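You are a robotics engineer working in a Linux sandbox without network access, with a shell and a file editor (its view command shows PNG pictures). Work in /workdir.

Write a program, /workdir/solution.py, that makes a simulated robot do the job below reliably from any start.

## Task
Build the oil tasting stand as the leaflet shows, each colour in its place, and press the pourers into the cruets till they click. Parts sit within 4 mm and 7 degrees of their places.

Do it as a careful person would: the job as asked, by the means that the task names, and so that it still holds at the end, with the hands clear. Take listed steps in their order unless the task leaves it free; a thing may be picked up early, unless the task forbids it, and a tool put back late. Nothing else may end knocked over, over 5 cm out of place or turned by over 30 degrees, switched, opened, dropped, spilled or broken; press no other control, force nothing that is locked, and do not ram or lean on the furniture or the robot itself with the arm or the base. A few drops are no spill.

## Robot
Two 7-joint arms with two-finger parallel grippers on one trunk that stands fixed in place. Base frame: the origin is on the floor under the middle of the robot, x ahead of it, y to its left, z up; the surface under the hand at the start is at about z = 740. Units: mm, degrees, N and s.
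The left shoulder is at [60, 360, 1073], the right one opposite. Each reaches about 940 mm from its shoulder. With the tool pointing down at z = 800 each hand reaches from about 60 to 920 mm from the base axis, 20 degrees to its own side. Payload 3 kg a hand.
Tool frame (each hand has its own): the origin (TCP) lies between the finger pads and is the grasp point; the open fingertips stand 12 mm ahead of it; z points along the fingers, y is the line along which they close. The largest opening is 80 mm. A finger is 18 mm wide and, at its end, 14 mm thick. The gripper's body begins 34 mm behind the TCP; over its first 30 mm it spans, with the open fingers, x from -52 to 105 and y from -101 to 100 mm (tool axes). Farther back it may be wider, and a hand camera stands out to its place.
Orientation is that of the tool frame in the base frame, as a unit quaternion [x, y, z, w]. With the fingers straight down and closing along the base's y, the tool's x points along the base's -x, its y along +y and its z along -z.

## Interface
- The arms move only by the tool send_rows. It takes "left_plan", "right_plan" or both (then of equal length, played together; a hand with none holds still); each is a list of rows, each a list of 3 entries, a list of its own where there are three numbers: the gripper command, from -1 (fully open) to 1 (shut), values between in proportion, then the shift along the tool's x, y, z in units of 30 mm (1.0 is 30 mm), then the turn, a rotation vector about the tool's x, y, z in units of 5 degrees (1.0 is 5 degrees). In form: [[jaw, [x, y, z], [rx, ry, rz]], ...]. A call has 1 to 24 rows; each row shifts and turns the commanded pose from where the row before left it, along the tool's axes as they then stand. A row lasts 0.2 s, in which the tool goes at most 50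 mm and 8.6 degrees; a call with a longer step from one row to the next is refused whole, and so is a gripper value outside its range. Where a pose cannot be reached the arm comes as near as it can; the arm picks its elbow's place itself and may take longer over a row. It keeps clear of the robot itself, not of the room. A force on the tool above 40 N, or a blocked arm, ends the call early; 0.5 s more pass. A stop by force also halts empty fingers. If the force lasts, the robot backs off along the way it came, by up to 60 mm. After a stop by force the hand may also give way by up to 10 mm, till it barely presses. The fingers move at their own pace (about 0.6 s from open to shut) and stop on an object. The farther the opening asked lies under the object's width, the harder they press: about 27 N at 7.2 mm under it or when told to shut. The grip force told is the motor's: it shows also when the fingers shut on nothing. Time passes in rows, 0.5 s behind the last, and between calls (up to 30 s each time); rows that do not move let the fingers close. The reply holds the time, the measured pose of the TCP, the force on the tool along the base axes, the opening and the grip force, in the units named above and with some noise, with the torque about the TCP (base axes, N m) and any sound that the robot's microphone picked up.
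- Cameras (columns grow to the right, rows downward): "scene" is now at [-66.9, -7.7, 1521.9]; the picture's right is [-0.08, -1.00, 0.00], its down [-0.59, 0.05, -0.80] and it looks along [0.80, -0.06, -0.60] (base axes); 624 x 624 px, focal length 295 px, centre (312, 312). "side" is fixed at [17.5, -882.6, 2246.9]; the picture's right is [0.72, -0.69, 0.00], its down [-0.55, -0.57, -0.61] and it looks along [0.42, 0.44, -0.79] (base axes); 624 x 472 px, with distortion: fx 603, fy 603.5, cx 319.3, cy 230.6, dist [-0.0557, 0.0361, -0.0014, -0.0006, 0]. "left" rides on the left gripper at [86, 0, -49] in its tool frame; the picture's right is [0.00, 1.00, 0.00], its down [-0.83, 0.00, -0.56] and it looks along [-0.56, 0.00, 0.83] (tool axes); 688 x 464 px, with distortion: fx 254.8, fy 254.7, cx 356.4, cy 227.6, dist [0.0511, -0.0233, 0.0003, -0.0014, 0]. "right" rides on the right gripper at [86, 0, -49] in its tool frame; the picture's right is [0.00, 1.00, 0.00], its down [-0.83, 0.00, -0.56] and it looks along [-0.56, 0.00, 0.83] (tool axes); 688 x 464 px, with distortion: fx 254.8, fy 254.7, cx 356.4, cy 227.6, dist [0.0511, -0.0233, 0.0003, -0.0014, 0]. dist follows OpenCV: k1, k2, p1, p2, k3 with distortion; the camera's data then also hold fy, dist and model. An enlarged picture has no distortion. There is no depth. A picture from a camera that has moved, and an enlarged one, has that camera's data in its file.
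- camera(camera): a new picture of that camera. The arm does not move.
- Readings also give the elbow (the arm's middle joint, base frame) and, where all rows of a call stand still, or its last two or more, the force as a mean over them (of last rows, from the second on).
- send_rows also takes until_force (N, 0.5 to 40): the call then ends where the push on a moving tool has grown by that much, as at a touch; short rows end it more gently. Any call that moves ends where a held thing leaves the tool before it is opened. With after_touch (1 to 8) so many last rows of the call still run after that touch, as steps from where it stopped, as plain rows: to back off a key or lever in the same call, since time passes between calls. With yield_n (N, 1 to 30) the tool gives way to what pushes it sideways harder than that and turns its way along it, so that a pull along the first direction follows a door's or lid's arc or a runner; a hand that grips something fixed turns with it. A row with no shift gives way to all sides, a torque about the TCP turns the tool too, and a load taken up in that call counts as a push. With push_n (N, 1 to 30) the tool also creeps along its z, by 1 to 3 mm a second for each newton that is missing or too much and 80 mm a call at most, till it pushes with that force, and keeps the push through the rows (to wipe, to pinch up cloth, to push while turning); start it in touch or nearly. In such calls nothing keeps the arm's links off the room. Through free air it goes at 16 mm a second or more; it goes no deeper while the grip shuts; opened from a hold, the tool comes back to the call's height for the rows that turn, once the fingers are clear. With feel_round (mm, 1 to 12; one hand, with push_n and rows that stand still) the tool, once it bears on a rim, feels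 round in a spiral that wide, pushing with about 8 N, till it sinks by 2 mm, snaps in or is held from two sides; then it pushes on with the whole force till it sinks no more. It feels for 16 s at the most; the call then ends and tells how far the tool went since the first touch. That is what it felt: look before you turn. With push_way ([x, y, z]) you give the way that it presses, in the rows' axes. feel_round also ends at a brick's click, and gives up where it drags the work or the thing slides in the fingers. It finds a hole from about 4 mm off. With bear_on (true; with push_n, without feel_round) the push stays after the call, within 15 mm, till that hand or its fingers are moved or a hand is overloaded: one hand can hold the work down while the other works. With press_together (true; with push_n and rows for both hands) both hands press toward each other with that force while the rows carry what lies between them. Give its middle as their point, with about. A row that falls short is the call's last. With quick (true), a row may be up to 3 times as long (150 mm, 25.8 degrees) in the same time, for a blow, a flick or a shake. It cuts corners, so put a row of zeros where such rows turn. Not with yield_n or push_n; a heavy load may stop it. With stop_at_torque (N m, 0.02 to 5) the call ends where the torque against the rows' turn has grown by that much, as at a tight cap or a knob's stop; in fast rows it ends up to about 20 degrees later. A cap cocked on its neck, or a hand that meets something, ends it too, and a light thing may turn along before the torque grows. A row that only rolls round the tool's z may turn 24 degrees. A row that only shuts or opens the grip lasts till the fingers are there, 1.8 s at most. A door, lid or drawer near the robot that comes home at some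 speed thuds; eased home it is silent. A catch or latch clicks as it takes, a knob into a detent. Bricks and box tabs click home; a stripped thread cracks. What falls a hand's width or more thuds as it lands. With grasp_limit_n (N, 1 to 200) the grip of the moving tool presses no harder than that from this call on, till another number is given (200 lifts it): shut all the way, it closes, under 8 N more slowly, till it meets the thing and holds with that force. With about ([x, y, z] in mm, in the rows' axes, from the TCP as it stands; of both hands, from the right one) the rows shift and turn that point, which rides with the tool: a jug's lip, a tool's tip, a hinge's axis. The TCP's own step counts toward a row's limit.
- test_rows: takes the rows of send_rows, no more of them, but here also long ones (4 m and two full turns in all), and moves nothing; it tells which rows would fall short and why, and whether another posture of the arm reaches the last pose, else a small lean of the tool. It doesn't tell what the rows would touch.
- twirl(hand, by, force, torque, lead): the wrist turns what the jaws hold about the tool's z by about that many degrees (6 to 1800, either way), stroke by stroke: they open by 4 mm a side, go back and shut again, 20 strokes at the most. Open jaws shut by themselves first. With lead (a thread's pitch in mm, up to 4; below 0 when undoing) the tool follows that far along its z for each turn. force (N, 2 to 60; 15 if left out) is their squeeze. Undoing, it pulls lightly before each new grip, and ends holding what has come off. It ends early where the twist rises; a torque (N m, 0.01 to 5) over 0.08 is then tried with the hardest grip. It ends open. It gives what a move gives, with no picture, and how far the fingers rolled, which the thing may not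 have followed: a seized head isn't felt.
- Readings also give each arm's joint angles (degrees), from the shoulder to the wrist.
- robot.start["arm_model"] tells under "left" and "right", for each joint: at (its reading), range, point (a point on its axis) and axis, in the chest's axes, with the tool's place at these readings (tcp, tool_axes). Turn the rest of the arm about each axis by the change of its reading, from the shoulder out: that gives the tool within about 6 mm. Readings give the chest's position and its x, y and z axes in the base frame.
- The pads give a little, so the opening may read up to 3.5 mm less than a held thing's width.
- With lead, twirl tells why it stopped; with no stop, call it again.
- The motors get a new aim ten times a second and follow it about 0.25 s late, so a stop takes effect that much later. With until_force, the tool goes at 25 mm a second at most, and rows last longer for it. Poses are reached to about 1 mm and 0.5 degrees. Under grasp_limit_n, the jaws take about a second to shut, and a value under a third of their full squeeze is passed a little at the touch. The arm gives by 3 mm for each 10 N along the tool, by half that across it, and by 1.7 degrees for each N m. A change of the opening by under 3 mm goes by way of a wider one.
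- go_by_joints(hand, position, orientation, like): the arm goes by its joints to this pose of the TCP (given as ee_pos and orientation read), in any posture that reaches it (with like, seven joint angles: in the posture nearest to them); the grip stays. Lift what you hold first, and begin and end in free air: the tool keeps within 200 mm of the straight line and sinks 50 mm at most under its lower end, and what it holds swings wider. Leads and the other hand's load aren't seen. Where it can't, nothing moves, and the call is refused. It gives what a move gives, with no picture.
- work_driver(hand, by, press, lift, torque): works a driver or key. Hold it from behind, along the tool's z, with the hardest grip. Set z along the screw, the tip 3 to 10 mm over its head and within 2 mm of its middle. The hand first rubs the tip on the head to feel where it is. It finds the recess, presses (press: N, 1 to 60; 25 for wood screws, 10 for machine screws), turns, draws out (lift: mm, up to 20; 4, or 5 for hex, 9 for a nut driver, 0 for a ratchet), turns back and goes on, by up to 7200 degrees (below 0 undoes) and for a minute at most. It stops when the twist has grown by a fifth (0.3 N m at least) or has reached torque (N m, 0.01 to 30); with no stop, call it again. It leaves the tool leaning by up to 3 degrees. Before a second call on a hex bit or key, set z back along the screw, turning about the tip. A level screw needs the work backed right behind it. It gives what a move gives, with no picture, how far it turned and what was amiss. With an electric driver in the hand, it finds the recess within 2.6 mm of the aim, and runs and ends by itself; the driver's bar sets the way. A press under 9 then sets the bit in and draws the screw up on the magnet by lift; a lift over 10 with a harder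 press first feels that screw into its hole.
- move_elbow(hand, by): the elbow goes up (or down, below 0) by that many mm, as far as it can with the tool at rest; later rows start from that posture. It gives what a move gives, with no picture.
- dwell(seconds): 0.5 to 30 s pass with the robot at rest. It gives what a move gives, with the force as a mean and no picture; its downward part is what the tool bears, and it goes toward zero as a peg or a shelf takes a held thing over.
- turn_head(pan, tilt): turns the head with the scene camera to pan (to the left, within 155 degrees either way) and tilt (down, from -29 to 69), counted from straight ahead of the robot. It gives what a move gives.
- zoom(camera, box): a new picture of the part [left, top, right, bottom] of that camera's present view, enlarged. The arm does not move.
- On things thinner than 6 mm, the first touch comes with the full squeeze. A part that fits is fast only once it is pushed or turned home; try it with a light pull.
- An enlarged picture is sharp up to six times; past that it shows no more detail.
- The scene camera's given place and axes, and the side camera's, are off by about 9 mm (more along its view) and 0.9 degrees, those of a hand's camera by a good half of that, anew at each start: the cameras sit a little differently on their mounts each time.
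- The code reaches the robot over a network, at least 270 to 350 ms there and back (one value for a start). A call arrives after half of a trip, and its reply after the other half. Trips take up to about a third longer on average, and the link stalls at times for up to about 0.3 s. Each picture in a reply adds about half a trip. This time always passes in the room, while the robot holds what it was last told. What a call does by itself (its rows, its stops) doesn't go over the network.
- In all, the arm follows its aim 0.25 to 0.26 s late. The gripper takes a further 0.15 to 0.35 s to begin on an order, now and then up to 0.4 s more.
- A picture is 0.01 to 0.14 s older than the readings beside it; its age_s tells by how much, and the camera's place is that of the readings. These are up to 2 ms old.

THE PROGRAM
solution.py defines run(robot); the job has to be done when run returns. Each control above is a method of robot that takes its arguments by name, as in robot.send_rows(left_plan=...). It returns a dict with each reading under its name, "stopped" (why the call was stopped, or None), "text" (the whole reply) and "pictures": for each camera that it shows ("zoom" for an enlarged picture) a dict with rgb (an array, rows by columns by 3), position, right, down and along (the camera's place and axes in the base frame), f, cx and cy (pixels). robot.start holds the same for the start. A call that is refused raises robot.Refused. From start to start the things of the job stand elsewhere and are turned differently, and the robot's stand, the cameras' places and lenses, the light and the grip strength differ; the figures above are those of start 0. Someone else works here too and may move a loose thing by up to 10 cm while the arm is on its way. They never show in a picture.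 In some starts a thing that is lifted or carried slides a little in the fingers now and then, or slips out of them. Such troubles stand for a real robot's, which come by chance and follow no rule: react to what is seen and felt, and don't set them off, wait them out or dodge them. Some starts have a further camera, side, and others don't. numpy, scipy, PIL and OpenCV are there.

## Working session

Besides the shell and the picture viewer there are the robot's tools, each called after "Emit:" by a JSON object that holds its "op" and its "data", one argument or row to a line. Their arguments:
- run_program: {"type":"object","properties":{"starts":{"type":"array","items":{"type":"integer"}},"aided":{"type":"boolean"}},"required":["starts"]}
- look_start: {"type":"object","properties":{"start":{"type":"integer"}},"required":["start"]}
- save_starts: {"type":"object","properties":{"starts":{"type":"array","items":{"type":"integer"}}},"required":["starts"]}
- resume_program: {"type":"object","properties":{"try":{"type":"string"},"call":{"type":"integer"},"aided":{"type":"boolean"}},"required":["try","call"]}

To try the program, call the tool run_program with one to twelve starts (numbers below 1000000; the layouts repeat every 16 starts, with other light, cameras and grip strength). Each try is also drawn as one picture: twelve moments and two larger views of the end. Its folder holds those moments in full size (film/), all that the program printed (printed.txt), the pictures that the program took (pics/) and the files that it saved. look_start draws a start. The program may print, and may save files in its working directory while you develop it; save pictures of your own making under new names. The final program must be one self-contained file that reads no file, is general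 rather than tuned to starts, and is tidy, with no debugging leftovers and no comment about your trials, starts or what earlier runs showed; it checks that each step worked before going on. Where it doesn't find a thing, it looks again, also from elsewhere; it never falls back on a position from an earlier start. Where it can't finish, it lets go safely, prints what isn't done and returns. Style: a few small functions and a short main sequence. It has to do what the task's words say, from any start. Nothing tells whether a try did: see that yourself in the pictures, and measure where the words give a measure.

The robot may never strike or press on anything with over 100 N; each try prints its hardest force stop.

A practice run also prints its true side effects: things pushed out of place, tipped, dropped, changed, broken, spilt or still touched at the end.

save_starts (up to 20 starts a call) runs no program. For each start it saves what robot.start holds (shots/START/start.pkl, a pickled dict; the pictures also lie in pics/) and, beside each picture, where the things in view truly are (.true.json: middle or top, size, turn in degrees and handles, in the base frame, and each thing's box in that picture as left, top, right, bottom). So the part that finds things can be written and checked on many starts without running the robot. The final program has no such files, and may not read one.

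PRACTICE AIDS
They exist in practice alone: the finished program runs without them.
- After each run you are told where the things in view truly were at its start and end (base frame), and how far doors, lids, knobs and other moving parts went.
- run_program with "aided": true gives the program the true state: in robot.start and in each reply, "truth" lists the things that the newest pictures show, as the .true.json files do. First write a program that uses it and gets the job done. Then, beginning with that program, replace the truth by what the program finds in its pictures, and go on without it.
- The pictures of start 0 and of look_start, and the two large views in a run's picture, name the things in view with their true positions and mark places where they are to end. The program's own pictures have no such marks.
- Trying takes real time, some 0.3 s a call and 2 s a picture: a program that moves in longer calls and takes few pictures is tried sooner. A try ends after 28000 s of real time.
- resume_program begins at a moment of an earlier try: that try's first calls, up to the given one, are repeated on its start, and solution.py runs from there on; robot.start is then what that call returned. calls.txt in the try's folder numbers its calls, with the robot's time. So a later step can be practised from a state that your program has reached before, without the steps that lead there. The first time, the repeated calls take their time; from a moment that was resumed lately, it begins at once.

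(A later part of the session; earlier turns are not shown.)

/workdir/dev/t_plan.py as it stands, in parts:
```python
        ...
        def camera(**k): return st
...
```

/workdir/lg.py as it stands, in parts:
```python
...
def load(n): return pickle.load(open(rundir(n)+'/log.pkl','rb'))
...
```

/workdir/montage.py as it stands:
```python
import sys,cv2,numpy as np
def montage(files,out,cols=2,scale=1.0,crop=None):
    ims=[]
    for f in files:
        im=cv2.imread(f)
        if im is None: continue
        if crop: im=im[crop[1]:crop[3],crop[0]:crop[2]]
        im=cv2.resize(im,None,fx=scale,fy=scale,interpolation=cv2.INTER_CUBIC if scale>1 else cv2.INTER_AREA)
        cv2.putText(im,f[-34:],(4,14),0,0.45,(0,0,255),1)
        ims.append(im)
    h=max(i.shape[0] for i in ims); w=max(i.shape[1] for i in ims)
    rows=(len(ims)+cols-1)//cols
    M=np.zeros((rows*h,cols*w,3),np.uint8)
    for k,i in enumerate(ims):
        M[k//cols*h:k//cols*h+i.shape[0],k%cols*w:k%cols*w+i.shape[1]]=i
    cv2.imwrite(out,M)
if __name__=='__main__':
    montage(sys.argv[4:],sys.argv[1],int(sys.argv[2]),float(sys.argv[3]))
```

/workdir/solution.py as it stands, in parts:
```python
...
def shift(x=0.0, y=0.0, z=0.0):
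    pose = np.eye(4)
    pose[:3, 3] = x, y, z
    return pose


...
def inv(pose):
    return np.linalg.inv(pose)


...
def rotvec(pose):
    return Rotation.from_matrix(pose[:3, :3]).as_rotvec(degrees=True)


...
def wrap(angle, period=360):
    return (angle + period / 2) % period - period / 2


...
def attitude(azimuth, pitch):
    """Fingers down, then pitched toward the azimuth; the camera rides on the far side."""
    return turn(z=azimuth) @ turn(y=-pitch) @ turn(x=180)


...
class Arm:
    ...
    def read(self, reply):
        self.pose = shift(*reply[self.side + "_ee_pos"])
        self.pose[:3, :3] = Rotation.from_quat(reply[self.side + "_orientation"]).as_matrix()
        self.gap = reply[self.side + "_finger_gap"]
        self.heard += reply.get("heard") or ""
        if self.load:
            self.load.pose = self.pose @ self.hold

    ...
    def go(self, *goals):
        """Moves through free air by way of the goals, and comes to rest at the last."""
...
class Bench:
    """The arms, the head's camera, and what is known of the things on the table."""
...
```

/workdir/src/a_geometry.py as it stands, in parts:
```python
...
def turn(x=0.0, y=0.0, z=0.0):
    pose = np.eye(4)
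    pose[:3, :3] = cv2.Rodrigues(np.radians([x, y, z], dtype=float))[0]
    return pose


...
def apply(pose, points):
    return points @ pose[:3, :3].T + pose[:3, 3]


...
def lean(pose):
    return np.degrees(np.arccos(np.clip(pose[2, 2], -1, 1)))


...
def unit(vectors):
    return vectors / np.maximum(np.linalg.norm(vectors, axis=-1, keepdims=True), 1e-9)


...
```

View /workdir/v/a.png

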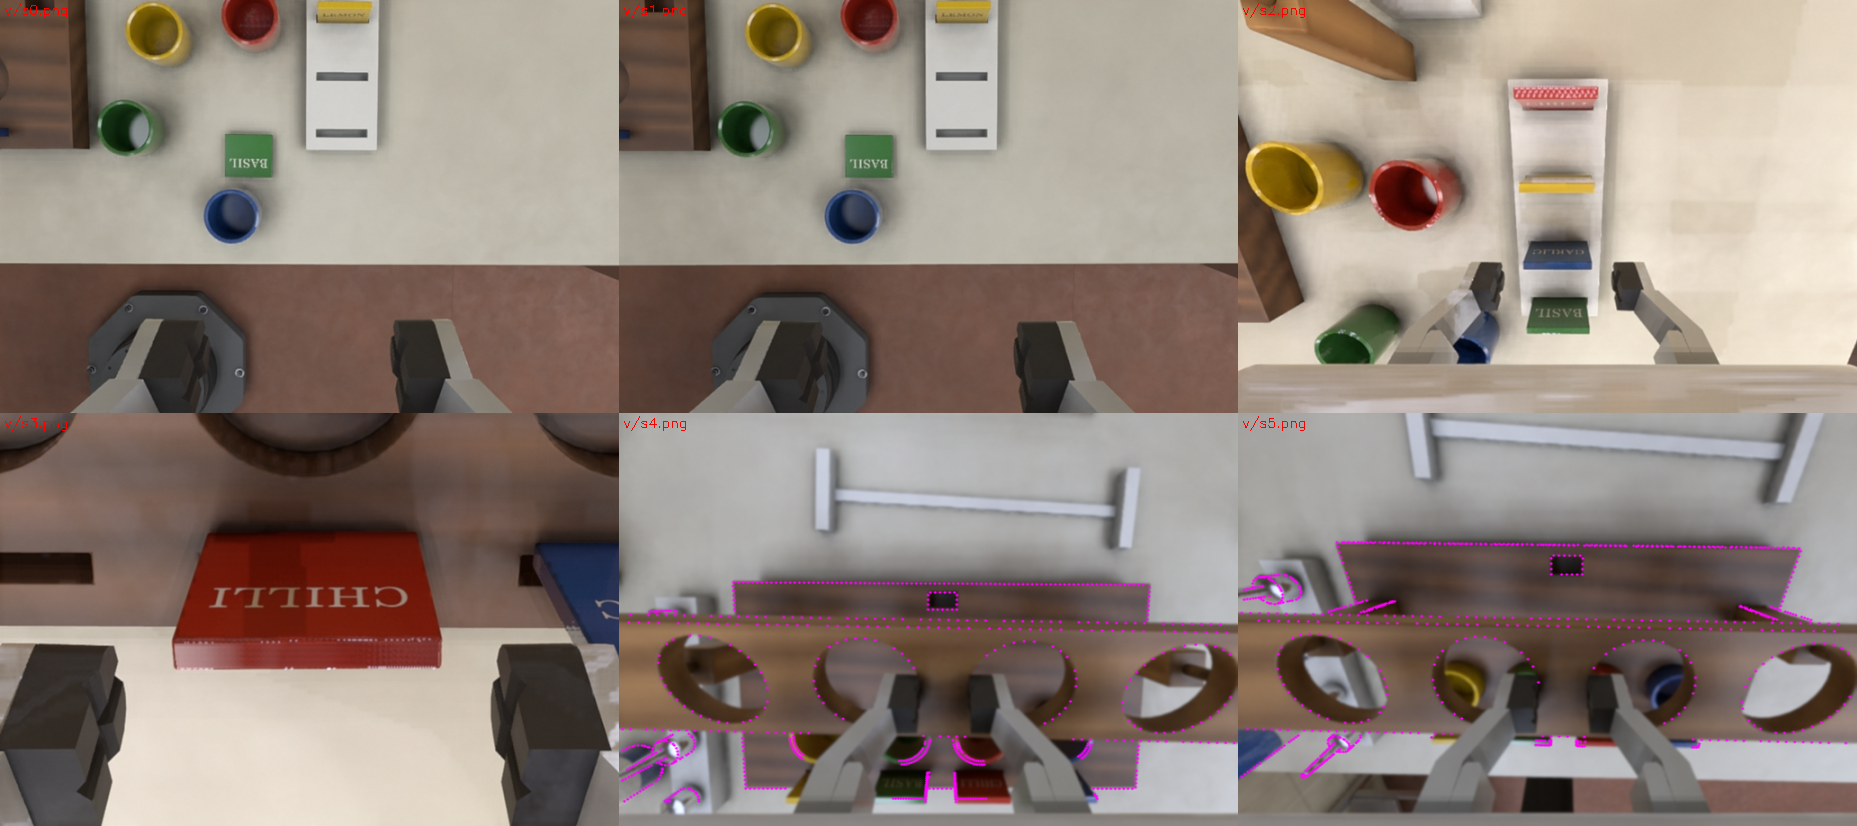

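```bash
cd /workdir; cat > dev/exp4.py <<'E'

def run(robot):
    bench = Bench(robot)
    def show(tag, arm, r):
        print(tag, arm.side, r[arm.side+'_joint angles'], r[arm.side+'_elbow'], r[arm.side+'_ee_pos'], r['time_s'])
    def rows(poses, start):
        return [[-1, (s[:3,3]/30).tolist(), (rotvec(s)/5).tolist()] for s in (inv(a)@b for a,b in zip([start]+poses, poses))]
    for arm in bench.arms:
        arm.rest = shift(*arm.shoulder + (640, 70*arm.outward, 40)) @ attitude(0, 10)
        r = robot.go_by_joints(hand=arm.side, position=arm.rest[:3,3].tolist(), orientation=Rotation.from_matrix(arm.rest[:3,:3]).as_quat().tolist(), like=[0, 20, 0, 105, 0, 45, -175])
        arm.read(r); show('rest', arm, r); print(r['text'][-400:])
    robot.camera(camera='scene')
    L, R = bench.arms
    r = robot.test_rows(right_plan=rows([shift(640,-50,900)@attitude(0,65), shift(640,-50,790)@attitude(0,65)], R.pose)); print({k:v for k,v in r.items()})
    r = robot.test_rows(right_plan=rows([shift(640,-50,900)@attitude(0,65), shift(1140,-50,790)@attitude(0,65)], R.pose)); print({k:v for k,v in r.items()})
    r = robot.test_rows(right_plan=rows([shift(640,-350,900)@attitude(90,0), shift(640,-350,900)@attitude(120,0)], R.pose)); print({k:v for k,v in r.items()})
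    for arm, goals in ((R, [(640,-152,900,0,65),(640,52,900,0,65),(756,-206,920,0,65),(756,-206,920,60,65),(756,-152,980,0,65),(620,-380,900,180,-25),(620,-380,900,-90,-25),(620,-380,900,0,-25),(780,-380,900,-135,-25)]),
                       (L, [(640,-152,900,0,65),(640,52,900,0,65),(756,106,920,-90,65),(756,52,980,0,65),(756,-84,980,-30,65),(790,150,930,180,-25),(790,150,930,90,-25),(790,150,930,0,-25)])):
        for x,y,z,az,p in goals:
            g = shift(x,y,z)@attitude(az,p)
            mid = shift(x,y,z+80)@attitude(wrap(az*arm.outward-100)*arm.outward/2+50*arm.outward,0)
            r = robot.test_rows(**{arm.side+'_plan': rows([mid, g], arm.pose)}); print((x,y,z,az,p), r['text'][:300])
            arm.go(mid, g); show('  at', arm, REC.last)
            if p > 60 and y in (-152, 106): robot.camera(camera='scene')
            arm.go(mid, arm.rest); show('  back', arm, REC.last)
E
cat src/*.py dev/exp4.py dev/record.py > solution.py
```

```text
(no output)
```

Emit:
{"op": "run_program", "data": {
  "starts": [0]
}}

```text
start 0: the program ran to its end; ended at 259 s after 103 calls; force stops 0; side effects: none; picture: runs/014_start0/film.png
truly, at the start (base frame, mm): oak post middle [848.0, 141.0, 782.0], turned -98.0 degrees; oak post middle [883.0, -281.0, 782.0], turned -118.0 degrees; cruet rail middle [883.0, -76.0, 757.0], turned -92.0 degrees; lemon oil cruet middle [827.0, 255.0, 797.0], turned -85.0 degrees; dipping dish middle [695.0, -300.0, 755.0], turned -79.0 degrees; lemon tile middle [740.0, -465.0, 765.0], turned -90.0 degrees; basil oil cruet middle [668.0, 295.0, 797.0], turned -106.0 degrees; dipping dish middle [572.0, -210.0, 755.0], turned -115.0 degrees; basil tile middle [640.0, -465.0, 765.0], turned -90.0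 degrees; chilli oil cruet middle [836.0, 407.0, 797.0], turned -83.0 degrees; dipping dish middle [766.0, -381.0, 755.0], turned -80.0 degrees; chilli tile middle [790.0, -465.0, 765.0], turned -90.0 degrees; garlic oil cruet middle [766.0, 386.0, 797.0], turned -90.0 degrees; dipping dish middle [609.0, -314.0, 755.0], turned -100.0 degrees; garlic tile middle [690.0, -465.0, 765.0], turned -90.0 degrees; tasting sign middle [865.0, -385.0, 855.0], turned -90.0 degrees
truly, at the end (base frame, mm): oak post middle [848.0, 141.0, 782.0], turned -98.0 degrees; oak post middle [883.0, -281.0, 782.0], turned -118.0 degrees; cruet rail middle [883.0, -76.0, 757.0], turned -92.0 degrees; lemon oil cruet middle [827.0, 255.0, 797.0], turned -85.0 degrees; dipping dish middle [695.0, -300.0, 755.0], turned -79.0 degrees; lemon tile middle [740.0, -465.0, 765.0], turned -90.0 degrees; basil oil cruet middle [668.0, 295.0, 797.0], turned -106.0 degrees; dipping dish middle [572.0, -210.0, 755.0], turned -115.0 degrees; basil tile middle [640.0, -465.0, 765.0], turned -90.0 degrees; chilli oil cruet middle [836.0, 407.0, 797.0], turned -83.0 degrees; dipping dish middle [766.0, -381.0, 755.0], turned -80.0 degrees; chilli tile middle [790.0, -465.0, 765.0], turned -90.0 degrees; garlic oil cruet middle [766.0, 386.0, 797.0], turned -90.0 degrees; dipping dish middle [609.0, -314.0, 755.0], turned -100.0 degrees; garlic tile middle [690.0, -465.0, 765.0], turned -90.0 degrees; tasting sign middle [865.0, -385.0, 855.0], turned -89.0 degrees
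1312.3] [699.3, -430.9, 1111.7] 132.7
(640, -152, 900, 0, 65) every row is in reach
  at left [66.4, 46.4, -25.6, 90.8, -88.1, 31.0, -49.7] [205.1, 115.6, 1236.7] [639.8, -152.3, 899.5] 141.8
  back left [-13.8, 9.7, 7.9, 102.6, -0.2, 57.5, -186.3] [192.9, 383.3, 1369.8] [700.5, 429.0, 1113.3] 151.1
(640, 52, 900, 0, 65) every row is in reach
  at left [51.0, 27.5, -20.3, 117.6, -127.2, 31.6, -24.1] [215.9, 212.7, 1320.0] [640.1, 51.1, 899.6] 156.9
  back left [-10.7, 9.6, 4.5, 102.6, 0.6, 58.2, -186.9] [194.6, 379.6, 1370.4] [698.4, 429.6, 1112.7] 162.4
(756, 106, 920, -90, 65) every row is in reach
  at left [0.0, 46.0, 10.8, 84.6, 67.9, 64.0, 56.3] [344.6, 341.6, 1231.7] [757.3, 107.1, 920.4] 174.2
  back left [-13.1, 9.6, 7.2, 102.9, -0.1, 57.4, -185.8] [192.5, 379.9, 1374.3] [699.5, 428.2, 1112.2] 184.6
(756, 52, 980, 0, 65) every row is in reach
  at left [56.1, 39.4, -40.2, 93.9, -112.0, 9.4, -36.0] [242.0, 183.3, 1274.4] [756.9, 51.7, 980.1] 191.9
  back left [-12.8, 9.7, 6.7, 102.7, 0.0, 57.7, -186.5] [191.1, 380.3, 1368.9] [699.4, 429.9, 1112.8] 197.4
(756, -84, 980, -30, 65) left hand would fall short: row 1, 2 (row 1: the arm is stretched; short by 71.0 mm and 3.0 degrees; another posture of the arm reaches the last pose)
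  at left [51.6, 51.8, -31.9, 89.8, -22.3, -25.6, -137.4] [274.6, 160.6, 1213.9] [756.7, -84.1, 979.8] 207.3
  back left [-15.2, 10.2, 9.5, 101.9, -0.6, 58.3, -185.9] [195.7, 381.5, 1370.4] [701.3, 428.1, 1112.9] 217.0
(790, 150, 930, 180, -25) every row is in reach
  at left [30.7, 37.7, -16.1, 95.4, 4.3, 24.1, 16.3] [295.2, 248.7, 1274.2] [790.5, 150.8, 930.3] 226.5
  back left [-19.2, 10.0, 13.5, 102.6, -1.2, 57.8, -185.6] [192.8, 386.9, 1371.7] [699.2, 430.0, 1112.3] 235.5
(790, 150, 930, 90, -25) every row is in reach
  at left [0.6, 44.9, 15.1, 76.8, 16.9, 55.2, -88.3] [339.2, 334.2, 1241.6] [788.6, 149.9, 931.0] 241.8
  back left [-20.1, 10.0, 14.5, 102.4, -1.5, 58.2, -185.4] [192.6, 384.4, 1370.4] [699.5, 430.0, 1113.3] 247.8
(790, 150, 930, 0, -25) left hand would fall short: row 2 (row 2: the arm is stretched; short by 44.0 mm and 14.0 degrees; no clear posture reaches the last pose from here; it does with the tool turned by [0.0, -30.0, 0.0] degrees about the base axes)
  at left [11.2, 66.7, 14.7, 26.2, -10.1, 98.5, -162.1] [373.1, 277.6, 1124.9] [788.3, 151.0, 971.0] 253.6
  back left [-20.4, 9.8, 15.0, 103.0, -2.2, 57.4, -184.6] [192.4, 384.5, 1372.6] [699.2, 428.9, 1112.1] 258.8
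calls 104 robot time 258.8 cpu 0
```

```bash
cd /workdir; head -c 6500 runs/014_start0/printed.txt; ls runs/014_start0/pics; rm -f v/a.png; python3 -c "
from montage import montage; import glob
montage(sorted(glob.glob('runs/014_start0/pics/*scene.png'))[2:],'v/a.png',3,1.0)"
```

```text
rest left [-11.4, 9.8, 5.2, 102.4, 0.4, 57.9, -186.7] [193.6, 381.6, 1370.9] [700.3, 429.6, 1113.0] 7.6
.2, 1013.8]
right_orientation: [0.0, 1.0, 0.0, 0.0]
right_force: [-0.5, 0.0, -0.2]
right_torque: [-0.01, -0.03, 0.0]
right_finger_gap: 79.8
right_gripper_force: 0.1
right_joint angles: [11.2, -11.0, 6.6, 140.0, 1.6, 51.0, 16.7]
right_elbow: [80.3, -348.4, 1401.4]
chest position: [-0.3, -0.1, 1072.9]
chest axes: [[1.0, 0.0, 0.0001], [0.0, 1.0, 0.0], [-0.0001, 0.0, 1.0]]
head pan, tilt: [-3.0, 38.1]
rest right [-12.7, 9.9, 6.5, 102.4, 0.1, 58.0, -186.4] [193.7, -379.5, 1370.1] [699.9, -430.6, 1112.3] 13.5
12.3]
right_orientation: [0.996, 0.001, 0.086, -0.001]
right_force: [-0.6, -0.1, -0.2]
right_torque: [-0.02, -0.04, 0.02]
right_finger_gap: 79.8
right_gripper_force: 0.1
right_joint angles: [-12.7, 9.9, 6.5, 102.4, 0.1, 58.0, -186.4]
right_elbow: [193.7, -379.5, 1370.1]
chest position: [-0.2, -0.1, 1072.9]
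chest axes: [[1.0, 0.0, 0.0], [0.0, 1.0, 0.0], [0.0, 0.0, 1.0]]
head pan, tilt: [-3.0, 38.1]
{'stopped': None, 'text': 'every row is in reach', 'every row is in reach': '', 'pictures': {}}
{'stopped': None, 'text': 'right hand would fall short: row 2 (row 2: the arm is stretched; short by 228.0 mm and 0.0 degrees; no clear posture reaches the last pose from here)', 'right hand would fall short': 'row 2 (row 2: the arm is stretched; short by 228.0 mm and 0.0 degrees; no clear posture reaches the last pose from here)', 'pictures': {}}
{'stopped': None, 'text': 'right hand would fall short: row 1, 2 (row 1: joint 2, 7 at its end (1 is at the shoulder); short by 47.0 mm and 18.0 degrees; another posture of the arm reaches the last pose)', 'right hand would fall short': 'row 1, 2 (row 1: joint 2, 7 at its end (1 is at the shoulder); short by 47.0 mm and 18.0 degrees; another posture of the arm reaches the last pose)', 'pictures': {}}
(640, -152, 900, 0, 65) every row is in reach
  at right [35.1, 20.7, -12.6, 126.9, -144.4, 34.3, -16.1] [224.8, -266.5, 1341.3] [639.6, -152.2, 900.1] 20.6
  back right [-9.6, 9.6, 3.5, 102.7, 0.3, 57.8, -186.5] [192.5, -375.4, 1369.6] [699.0, -428.8, 1113.1] 27.6
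(640, 52, 900, 0, 65) every row is in reach
  at right [61.5, 36.2, -24.8, 105.9, -107.6, 29.8, -35.6] [208.0, -158.3, 1284.9] [639.3, 51.4, 900.2] 36.3
  back right [-11.2, 10.0, 5.0, 102.4, 0.5, 57.8, -186.7] [194.2, -379.7, 1366.1] [700.8, -430.0, 1111.4] 43.2
(756, -206, 920, 0, 65) every row is in reach
  at right [-7.7, 32.3, 21.9, 107.5, -148.1, 28.8, -34.7] [295.5, -360.0, 1298.4] [757.2, -205.5, 920.8] 49.6
  back right [-51.8, 13.9, 49.4, 102.6, -11.6, 58.4, -179.0] [186.5, -421.8, 1368.1] [699.0, -430.6, 1114.2] 55.8
(756, -206, 920, 60, 65) right hand would fall short: row 2 (row 2: joint 2, 7 at its end (1 is at the shoulder); short by 4.0 mm and 4.0 degrees; another posture of the arm reaches the last pose)
  at right [-60.3, 98.9, 80.9, 105.6, -74.6, 24.3, -209.2] [283.1, -588.8, 1011.1] [756.2, -205.5, 924.0] 62.7
  back right [-74.0, 45.0, 88.7, 99.5, -49.4, 73.2, -157.0] [197.4, -552.1, 1297.9] [699.5, -429.2, 1111.8] 69.0
(756, -152, 980, 0, 65) every row is in reach
  at right [-33.3, 41.3, 57.1, 109.4, -136.4, 39.8, -62.7] [301.2, -436.5, 1282.5] [756.0, -151.8, 980.1] 75.8
  back right [-74.1, 40.2, 85.7, 100.2, -44.2, 69.9, -159.9] [196.8, -536.7, 1310.5] [699.0, -430.4, 1112.4] 82.7
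(620, -380, 900, 180, -25) every row is in reach
  at right [-29.9, 15.4, 22.0, 138.8, -36.5, 2.8, 26.3] [210.4, -411.1, 1356.2] [619.6, -380.1, 898.6] 90.5
  back right [-74.1, 40.4, 86.0, 100.1, -44.7, 70.5, -159.4] [195.0, -537.3, 1310.4] [698.1, -429.4, 1113.2] 98.1
(620, -380, 900, -90, -25) every row is in reach
  at right [-73.2, 44.8, 68.0, 122.0, -23.0, 45.8, -83.6] [202.9, -571.7, 1273.1] [620.1, -380.0, 899.9] 104.3
  back right [-73.9, 40.7, 86.0, 100.0, -45.1, 70.4, -159.2] [197.1, -538.5, 1307.6] [699.5, -429.4, 1112.9] 110.2
(620, -380, 900, 0, -25) every row is in reach
  at right [-53.9, 52.3, 65.3, 99.4, -41.0, 87.1, -154.8] [280.9, -535.6, 1239.7] [620.6, -380.3, 899.2] 113.8
  back right [-74.0, 40.6, 86.0, 100.0, -44.9, 70.4, -159.7] [198.5, -540.9, 1308.4] [699.0, -429.6, 1112.9] 118.5
(780, -380, 900, -135, -25) every row is in reach
  at right [-48.0, 50.6, 50.8, 98.5, -29.3, 32.9, -36.4] [293.9, -519.6, 1233.6] [781.1, -380.3, 900.0] 125.8
  back right [-74.0, 40.1, 85.5, 100.1, -44.5, 69.8, -160.1] [198.5, -537.9, 1312.3] [699.3, -430.9, 1111.7] 132.7
(640, -152, 900, 0, 65) every row is in reach
  at left [66.4, 46.4, -25.6, 90.8, -88.1, 31.0, -49.7] [205.1, 115.6, 1236.7] [639.8, -152.3, 899.5] 141.8
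  back left [-13.8, 9.7, 7.9, 102.6, -0.2, 57.5, -186.3] [192.9, 383.3, 1369.8] [700.5, 429.0, 1113.3] 151.1
(640, 52, 900, 0, 65) every row is in reach
  at left [51.0, 27.5, -20.3, 117.6, -127.2, 31.6, -24.1] [215.9, 212.7, 1320.0] [640.1, 51.1, 899.6] 156.9
  back left [-10.7, 9.6, 4.5, 102.6, 0.6, 58.2, -186.9] [194.6, 379.6, 1370.4] [698.4, 429.6, 1112.7] 162.4
(756, 106, 920, -90, 65) every row is in reach
  at left [0.0, 46.0, 10.8, 84.6, 67.9, 64.0, 56.3] [344.6, 341.6, 1231.7] [757.3, 107.1, 920.4] 174.2
  back left [-13.1, 9.6, 7.2, 102.9, -0.1, 57.4, -185.8] [192.5, 379.9, 1374.3] [699.5, 428.2, 1112.2] 184.6
(756, 52, 980, 0, 65) every row is in reach
  at left [56.1, 39.4, -40.2, 93.9, -112.0, 9.4, -36.0] [242.0, 183.3, 1274.4] [756.9, 51.7, 980.1] 191.9
  back left [-12.8, 9.7, 6.7, 102.7, 0.0, 57.7, -186.5] [191.1, 380.3, 1368.9] [699.4, 429.9, 1112.8] 197.4
(756, -84, 980, -30, 65) left hand would fall short: row 1, 2 (row 1: the arm is stretched; short by 71.0 mm and 3.0 degrees; another posture of the arm reaches the last pose)
  at left [51.6, 51.8, -31.9, 89.8, -22.3, -25.6, -137.4] [274.6, 160.6, 1213.9] [756.7, -84.1, 979.8] 207.3
  back left [-15.2, 10.2, 9.5, 101.9, -0.6, 58.3, -185.9] [195.7, 381.5, 1370.4] [701.3, 428.1, 1112.9] 217.0
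(790, 150, 930, 180, -25) every row is in reach
  at left [30.7, 37.7, -16.1, 95.4, 4.3, 24.1, 16.3] [295.2, 248.7, 1274.2] [790.5, 150.8, 930.3] 226.5
  back left [-19.2, 10.0, 13.5, 102.6, -1.2, 57.8, -185.6] [192.8, 386.9, 1371.7] [699.2, 430.0, 1112.3] 235.5
(790, 150, 930, 90, -25) every row is in reach
  at left [0.6, 44.9, 15.1, 76.8, 16.9, 55.2, -88.3] [339.2, 334.2, 1241.6] [788.6, 149.9, 931.0] 241.8
  back left [-20.1, 10.0, 14.5, 102.4, -1.5, 58.2, -185.4] [192.6, 384.4, 1370.4] [699.5, 430.0, 1113.3] 247.8
(790, 150, 930, 0, -25) left hand would fall short: row 2 (row 2: the arm is stretched; sh000_left.json
000_left.png
000_right.json
000_right.png
000_scene.json
000_scene.png
000_side.json
000_side.png
002_scene.json
002_scene.png
007_scene.json
007_scene.png
014_scene.json
014_scene.png
044_scene.json
044_scene.png
079_scene.json
079_scene.png
093_scene.json
093_scene.png
```

View /workdir/v/a.png

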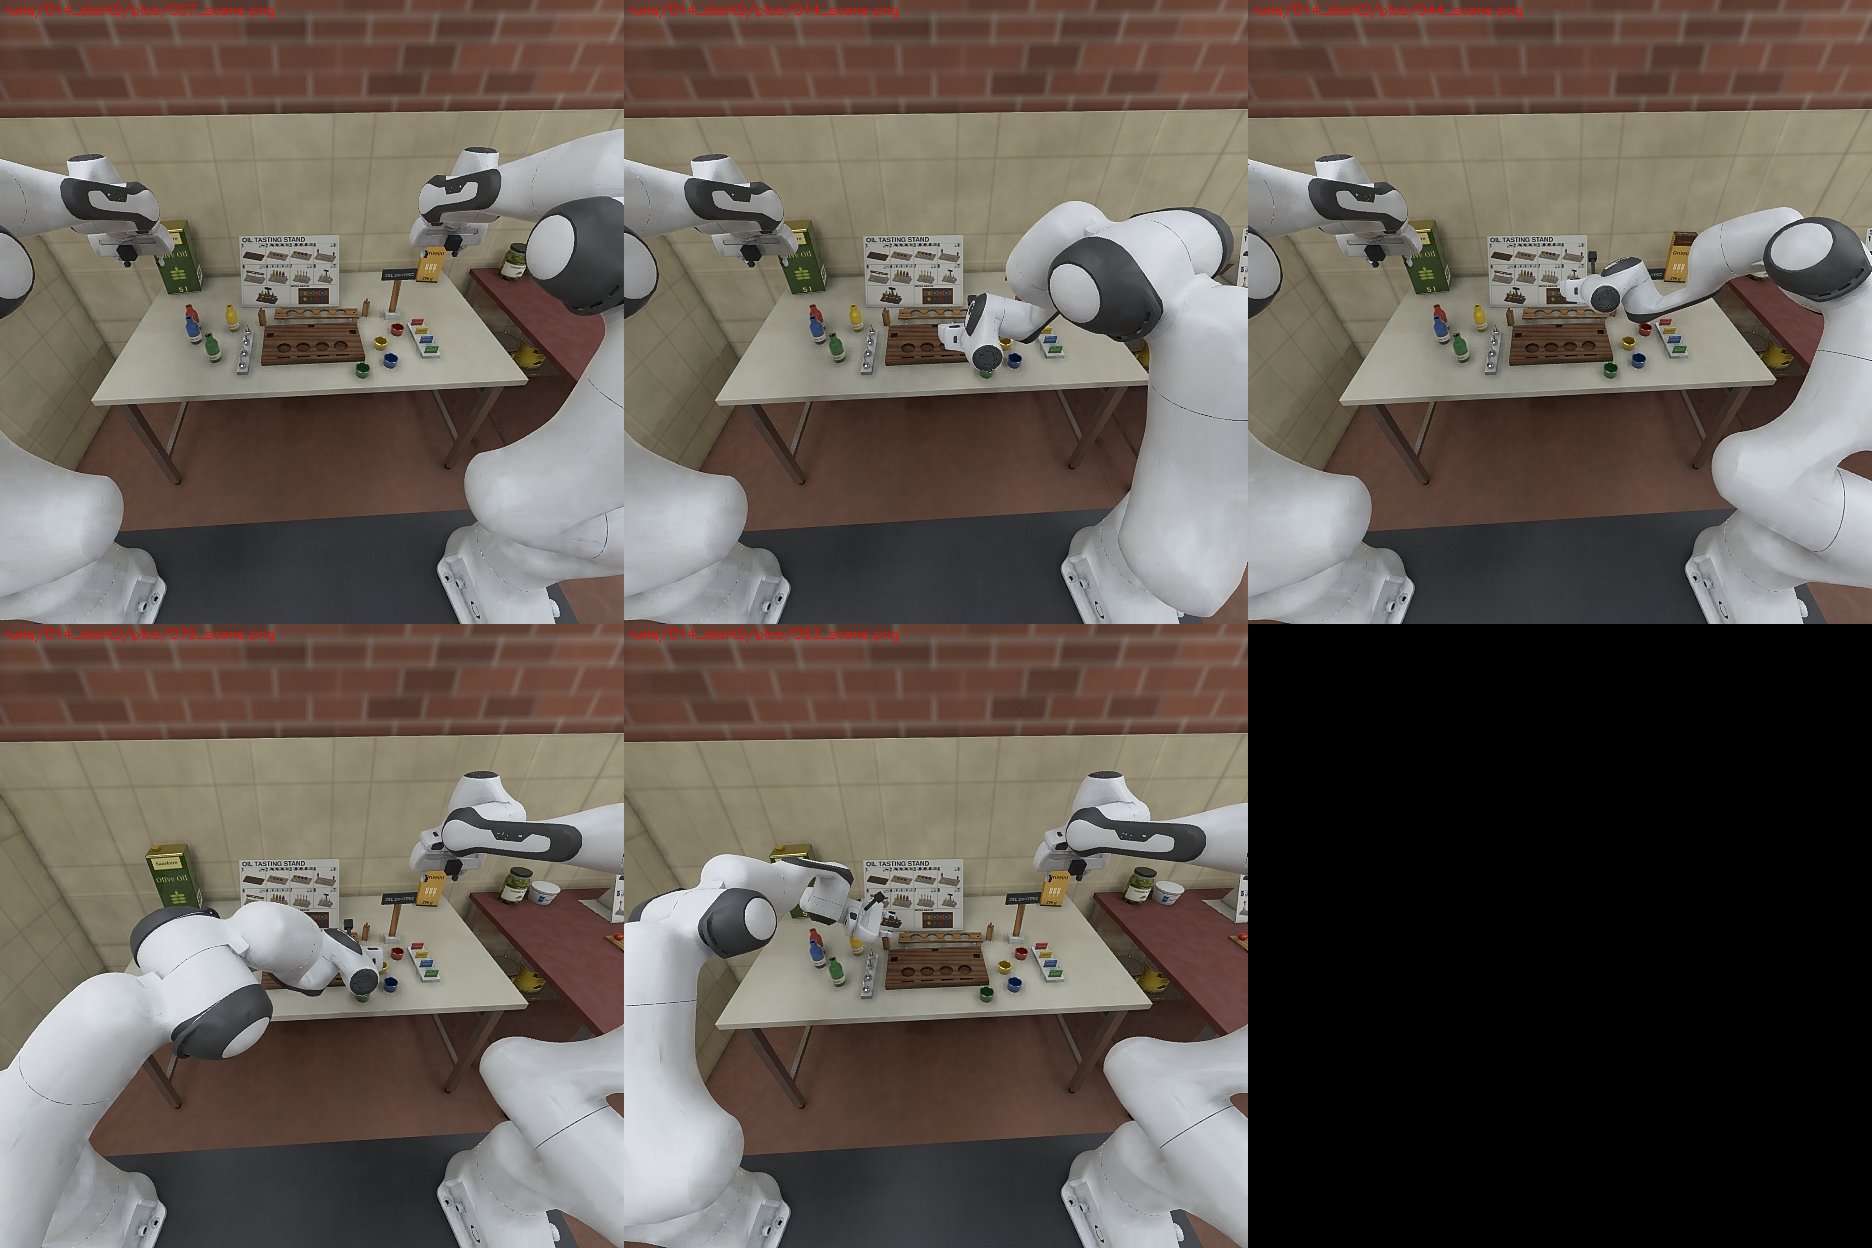

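```bash
cd /workdir; export OMP_NUM_THREADS=1 OPENBLAS_NUM_THREADS=1; python3 dev/notes.py "
n=(13,201); tell(n,122,200,('plan','pre','down','trouble','hold','host','aim','lowered','felt','yield','after'))
L=load(n)
for i in range(128,160):
    t=[t for t in L[i][2].get('truth',[]) if 'dish' in t['name'] and t['centre'][2]>766]
    if t and L[i][0]=='send_rows': print(i,{k:v for k,v in L[i][1].items() if k in('until_force','push_n')},L[i][2]['right_force'],t[0]['centre'],t[0]['tilt'])
"
```

```text
122 after blue dish (0.87) d(0.2 0.4 0.0) r(0.0 0.0 -0.0) vsT(-0.0 0.1 -0.0) 
122 plan green dish (0.26)(579 -251 740) right (0, 0, 17) 0 [ -0. -25.  -0.] 15
125 pre green dish (0.76) d(-0.2 0.8 0.0) r(0.0 0.0 0.0) vsT(0.2 -0.2 -0.0) 
127 down green dish  d(0.1 -0.6 0.5) r(0.4 0.0 -0.0) 
131 hold green dish (0.84 0.79 0.71) d(-0.4 -0.1 0.3) r(-0.1 0.3 -0.0) vsT(-0.1 0.1 0.1) tilt1 [-0.4 -0.1  0.3]
131 host walnut board (0.80) d(0.8 0.0 0.0) r(0.0 0.0 0.0) 
134 aim green dish  d(-0.5 -0.1 16.1) r(0.2 0.2 0.3) 
135 lowered green dish  d(0.2 0.3 8.4) r(0.3 -0.0 0.3) 
136 yield green dish  d(-1.2 -0.2 5.7) r(0.5 -0.6 0.3) 
139 hold green dish (0.63 0.65 0.71) d(2.9 0.4 0.1) r(1.8 -7.0 -0.0) vsT(1.0 0.1 3.3) tilt7 [2.5 0.3 0.2]
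139 host walnut board (0.77) d(0.1 -0.2 0.0) r(0.0 0.0 0.0) 
141 hold green dish (0.85 0.79 0.73) d(0.4 0.4 -0.1) r(0.0 -0.3 -0.0) vsT(-0.7 -0.0 0.1) tilt1 [ 0.4  0.4 -0.1]
141 host walnut board (0.78) d(-0.0 0.1 0.0) r(0.0 0.0 0.0) 
144 aim green dish  d(-0.1 0.3 16.6) r(0.0 -0.1 -0.1) 
145 lowered green dish  d(-0.3 1.2 8.8) r(0.0 -0.1 -0.1) 
146 yield green dish  d(-0.1 1.4 8.3) r(0.8 0.5 -0.1) 
149 hold green dish (0.83 0.51 0.71) d(-0.8 -0.3 0.0) r(-0.3 1.1 0.0) vsT(-1.1 -0.1 0.3) tilt1 [-1.7 -0.4 -4. ]
149 host walnut board (0.79) d(-0.2 -0.2 0.0) r(0.0 0.0 -0.0) 
152 aim green dish  d(0.5 0.9 17.4) r(0.1 0.1 -0.1) 
153 lowered green dish  d(0.8 0.1 8.7) r(0.1 0.1 -0.1) 
154 yield green dish  d(-1.0 -0.0 6.2) r(0.4 -0.2 -0.1) 
157 hold green dish (0.81 0.77 0.70) d(2.0 0.6 0.1) r(1.5 -5.4 -0.0) vsT(1.2 0.5 2.2) tilt6 [2.  0.6 0.1]
157 host walnut board (0.79) d(0.0 0.2 0.0) r(0.0 0.0 -0.0) 
159 hold green dish (0.71 0.66 0.59) d(0.3 -0.1 0.2) r(-0.0 0.0 -0.0) vsT(-0.9 0.3 -0.5) tilt1 [ 0.2 -0.1  0.1]
162 aim green dish  d(-0.2 -0.2 2.6) r(0.3 0.1 -0.4) 
163 lowered green dish  d(-0.5 -0.5 -0.1) r(0.3 0.1 -0.4) 
165 trouble None  the green dish does not go in
177 pre walnut board (0.63) d(0.1 0.2 0.0) r(0.0 0.0 -0.1) 
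177 plan green dish (0.26)(580 -251 740) right (0, 0, 17) 0 [ -0. -25.  -0.] 15
180 pre green dish (0.73) d(-1.3 0.4 0.0) r(0.0 0.0 0.0) vsT(-0.1 0.4 -0.0) 
182 down green dish  d(0.5 -0.1 -0.7) r(-0.5 -0.2 0.1) 
187 hold green dish (0.83 0.78 0.71) d(-0.2 0.0 0.2) r(0.4 0.5 -0.0) vsT(-0.2 0.4 0.4) [-0.2  0.   0.1]
187 host walnut board (0.71) d(-0.2 -0.1 0.0) r(0.0 0.0 0.1) 
190 aim green dish  d(-0.3 0.1 17.4) r(-0.1 -0.0 0.4) 
191 lowered green dish  d(-0.2 0.3 0.3) r(-0.1 -0.0 0.4) 
194 after green dish (0.86) d(-0.4 0.6 0.0) r(0.0 0.0 0.0) vsT(-0.7 0.4 -0.0) 
194 plan yellow dish (2.74)(579 -162 740) right (0, 0, 17) 0 [  3. -20.  15.] 15
197 pre yellow dish (0.74) d(-1.1 0.1 0.0) r(0.0 0.0 0.0) vsT(-0.2 -0.4 -0.0) 
199 down yellow dish  d(0.5 0.3 -1.5) r(-0.3 0.1 -0.1) 
129 {} [-0.2, -0.4, -0.7] [580.0, -250.0, 784.0] 0
130 {} [0.3, -0.6, -0.5] [685.0, -17.0, 792.0] 1
132 {} [0.4, 0.0, -0.4] [686.0, -15.0, 787.0] 0
133 {} [-0.1, -0.7, -0.3] [685.0, -16.0, 784.0] 0
134 {} [-0.4, -1.0, -0.2] [685.0, -16.0, 781.0] 0
135 {'until_force': 5} [-1.3, -0.8, -0.2] [686.0, -16.0, 773.0] 3
136 {'push_n': 7} [-1.3, -0.9, 5.3] [685.0, -16.0, 771.0] 8
137 {} [0.0, 0.1, 0.1] [685.0, -17.0, 787.0] 8
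138 {} [-0.3, 0.1, -1.0] [687.0, -16.0, 791.0] 7
140 {} [-0.5, 0.6, -0.1] [685.0, -16.0, 791.0] 1
142 {} [0.0, -0.4, 0.1] [686.0, -16.0, 787.0] 0
143 {} [0.2, 0.0, -0.4] [685.0, -16.0, 784.0] 0
144 {} [-0.1, -0.2, 0.3] [685.0, -16.0, 782.0] 0
145 {'until_force': 5} [-0.2, 0.2, 0.2] [685.0, -15.0, 774.0] 0
146 {'push_n': 7} [2.2, -1.6, 6.4] [685.0, -15.0, 773.0] 1
147 {} [-0.2, -0.2, -0.1] [685.0, -15.0, 788.0] 2
148 {} [0.1, -0.6, -0.5] [685.0, -17.0, 792.0] 1
150 {} [0.1, -0.4, -0.5] [684.0, -17.0, 786.0] 0
151 {} [0.2, -0.3, -0.2] [685.0, -17.0, 784.0] 0
152 {} [0.0, 0.2, -0.3] [685.0, -15.0, 783.0] 0
153 {'until_force': 5} [0.1, -0.5, -0.6] [686.0, -16.0, 774.0] 0
154 {'push_n': 7} [-2.8, -1.8, 3.4] [685.0, -16.0, 772.0] 6
155 {} [-1.2, 0.0, -0.2] [685.0, -16.0, 789.0] 6
156 {} [-0.9, -0.7, 0.0] [686.0, -15.0, 792.0] 6
158 {} [-0.4, 0.5, -0.2] [581.0, -250.0, 777.0] 1
```

```bash
cd /workdir; export OMP_NUM_THREADS=1 OPENBLAS_NUM_THREADS=1; cat > dev/t_wrist.py <<'E'
from notes import *
def model(S,pose):
    E=S
    for _ in range(3):
        loc=apply(inv(pose),E); phi=np.degrees(np.arctan2(loc[1],loc[0]))
        W=apply(pose@turn(z=phi),np.array([88,0,-207.]))-S; d=np.linalg.norm(W)
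        el=np.arcsin(W[2]/d)+np.arccos(np.clip((326.6**2+d*d-392.8**2)/(2*326.6*d),-1,1))
        E=S+326.6*np.r_[np.cos(el)*unit(W[:2]),np.sin(el)]
    return phi,np.hypot(*loc[:2]),90-14.6-np.degrees(el),d
rows=[]
for n in [(13,s) for s in (200,201,130,129)]+[(12,s) for s in (100,101,102,103,106,107)]+[(14,0)]:
    for l in load(n):
        for side in('left','right'):
            if side+'_plan' in l[1] and side+'_ee_pos' in l[2]:
                r=l[2]; p=shift(*r[side+'_ee_pos']); p[:3,:3]=Rotation.from_quat(r[side+'_orientation']).as_matrix(); o=1 if side=='left' else -1
                S=np.array([60,360*o,1073.]); J=r[side+'_joint angles']; loc=apply(inv(p),S)
                phi,off,j2,d=model(S,p)
                rows.append((o,J[6],o*phi,off,J[1],j2,o*np.degrees(np.arctan2(loc[1],loc[0])),p[2,3],180-lean(p),J[5],n[0]))
R=np.array(rows); R=R[(R[:,7]<960)]
for sg in (1,-1): print(sg,np.median(np.abs(wrap(R[:,1]-sg*R[:,2]))))
sg=1 if np.median(np.abs(wrap(R[:,1]-R[:,2])))<np.median(np.abs(wrap(R[:,1]+R[:,2]))) else -1
for lo,hi in ((0,60),(60,120),(120,180),(180,250),(250,330),(330,600)):
    m=(R[:,3]>=lo)&(R[:,3]<hi)
    if m.any(): print(lo,hi,m.sum(),'elbow model',np.percentile(wrap(R[m,1]-sg*R[m,2]),[2,10,50,90,98]).round(),'shoulder model',np.percentile(wrap(R[m,1]-sg*R[m,6]),[2,10,50,90,98]).round(),'j6',np.percentile(R[m,9],[2,50,98]).round(),'pitch',np.percentile(R[m,8],[2,50,98]).round())
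print('j2',np.percentile(R[:,4]-R[:,5],[2,10,50,90,98]).round())
E
python3 dev/t_wrist.py
```

```text
1 26.685040873425095
-1 75.85058085045063
0 60 19 elbow model [-164. -157.  -61.  117.  126.] shoulder model [79. 82. 93. 95. 97.] j6 [15. 20. 23.] pitch [50. 50. 55.]
60 120 161 elbow model [-60. -21.  35. 121. 140.] shoulder model [ -8.  53.  76.  92. 136.] j6 [-19.  17.  60.] pitch [21. 30. 50.]
120 180 518 elbow model [-44.  -8.  37.  76.  86.] shoulder model [-14.  28.  60.  70.  88.] j6 [-11.  23.  61.] pitch [20. 26. 50.]
180 250 707 elbow model [-33. -15.  29.  52.  60.] shoulder model [-19.  -8.  49.  59.  62.] j6 [ 0. 26. 48.] pitch [15. 26. 55.]
250 330 865 elbow model [-19. -11.  24.  38.  42.] shoulder model [-13.  -8.  32.  44.  48.] j6 [14. 32. 53.] pitch [13. 25. 45.]
330 600 535 elbow model [-19. -10.   2.  28.  33.] shoulder model [-17.  -8.   3.  31.  40.] j6 [26. 47. 83.] pitch [ 5. 20. 55.]
j2 [-106.    0.    8.   19.   23.]
```

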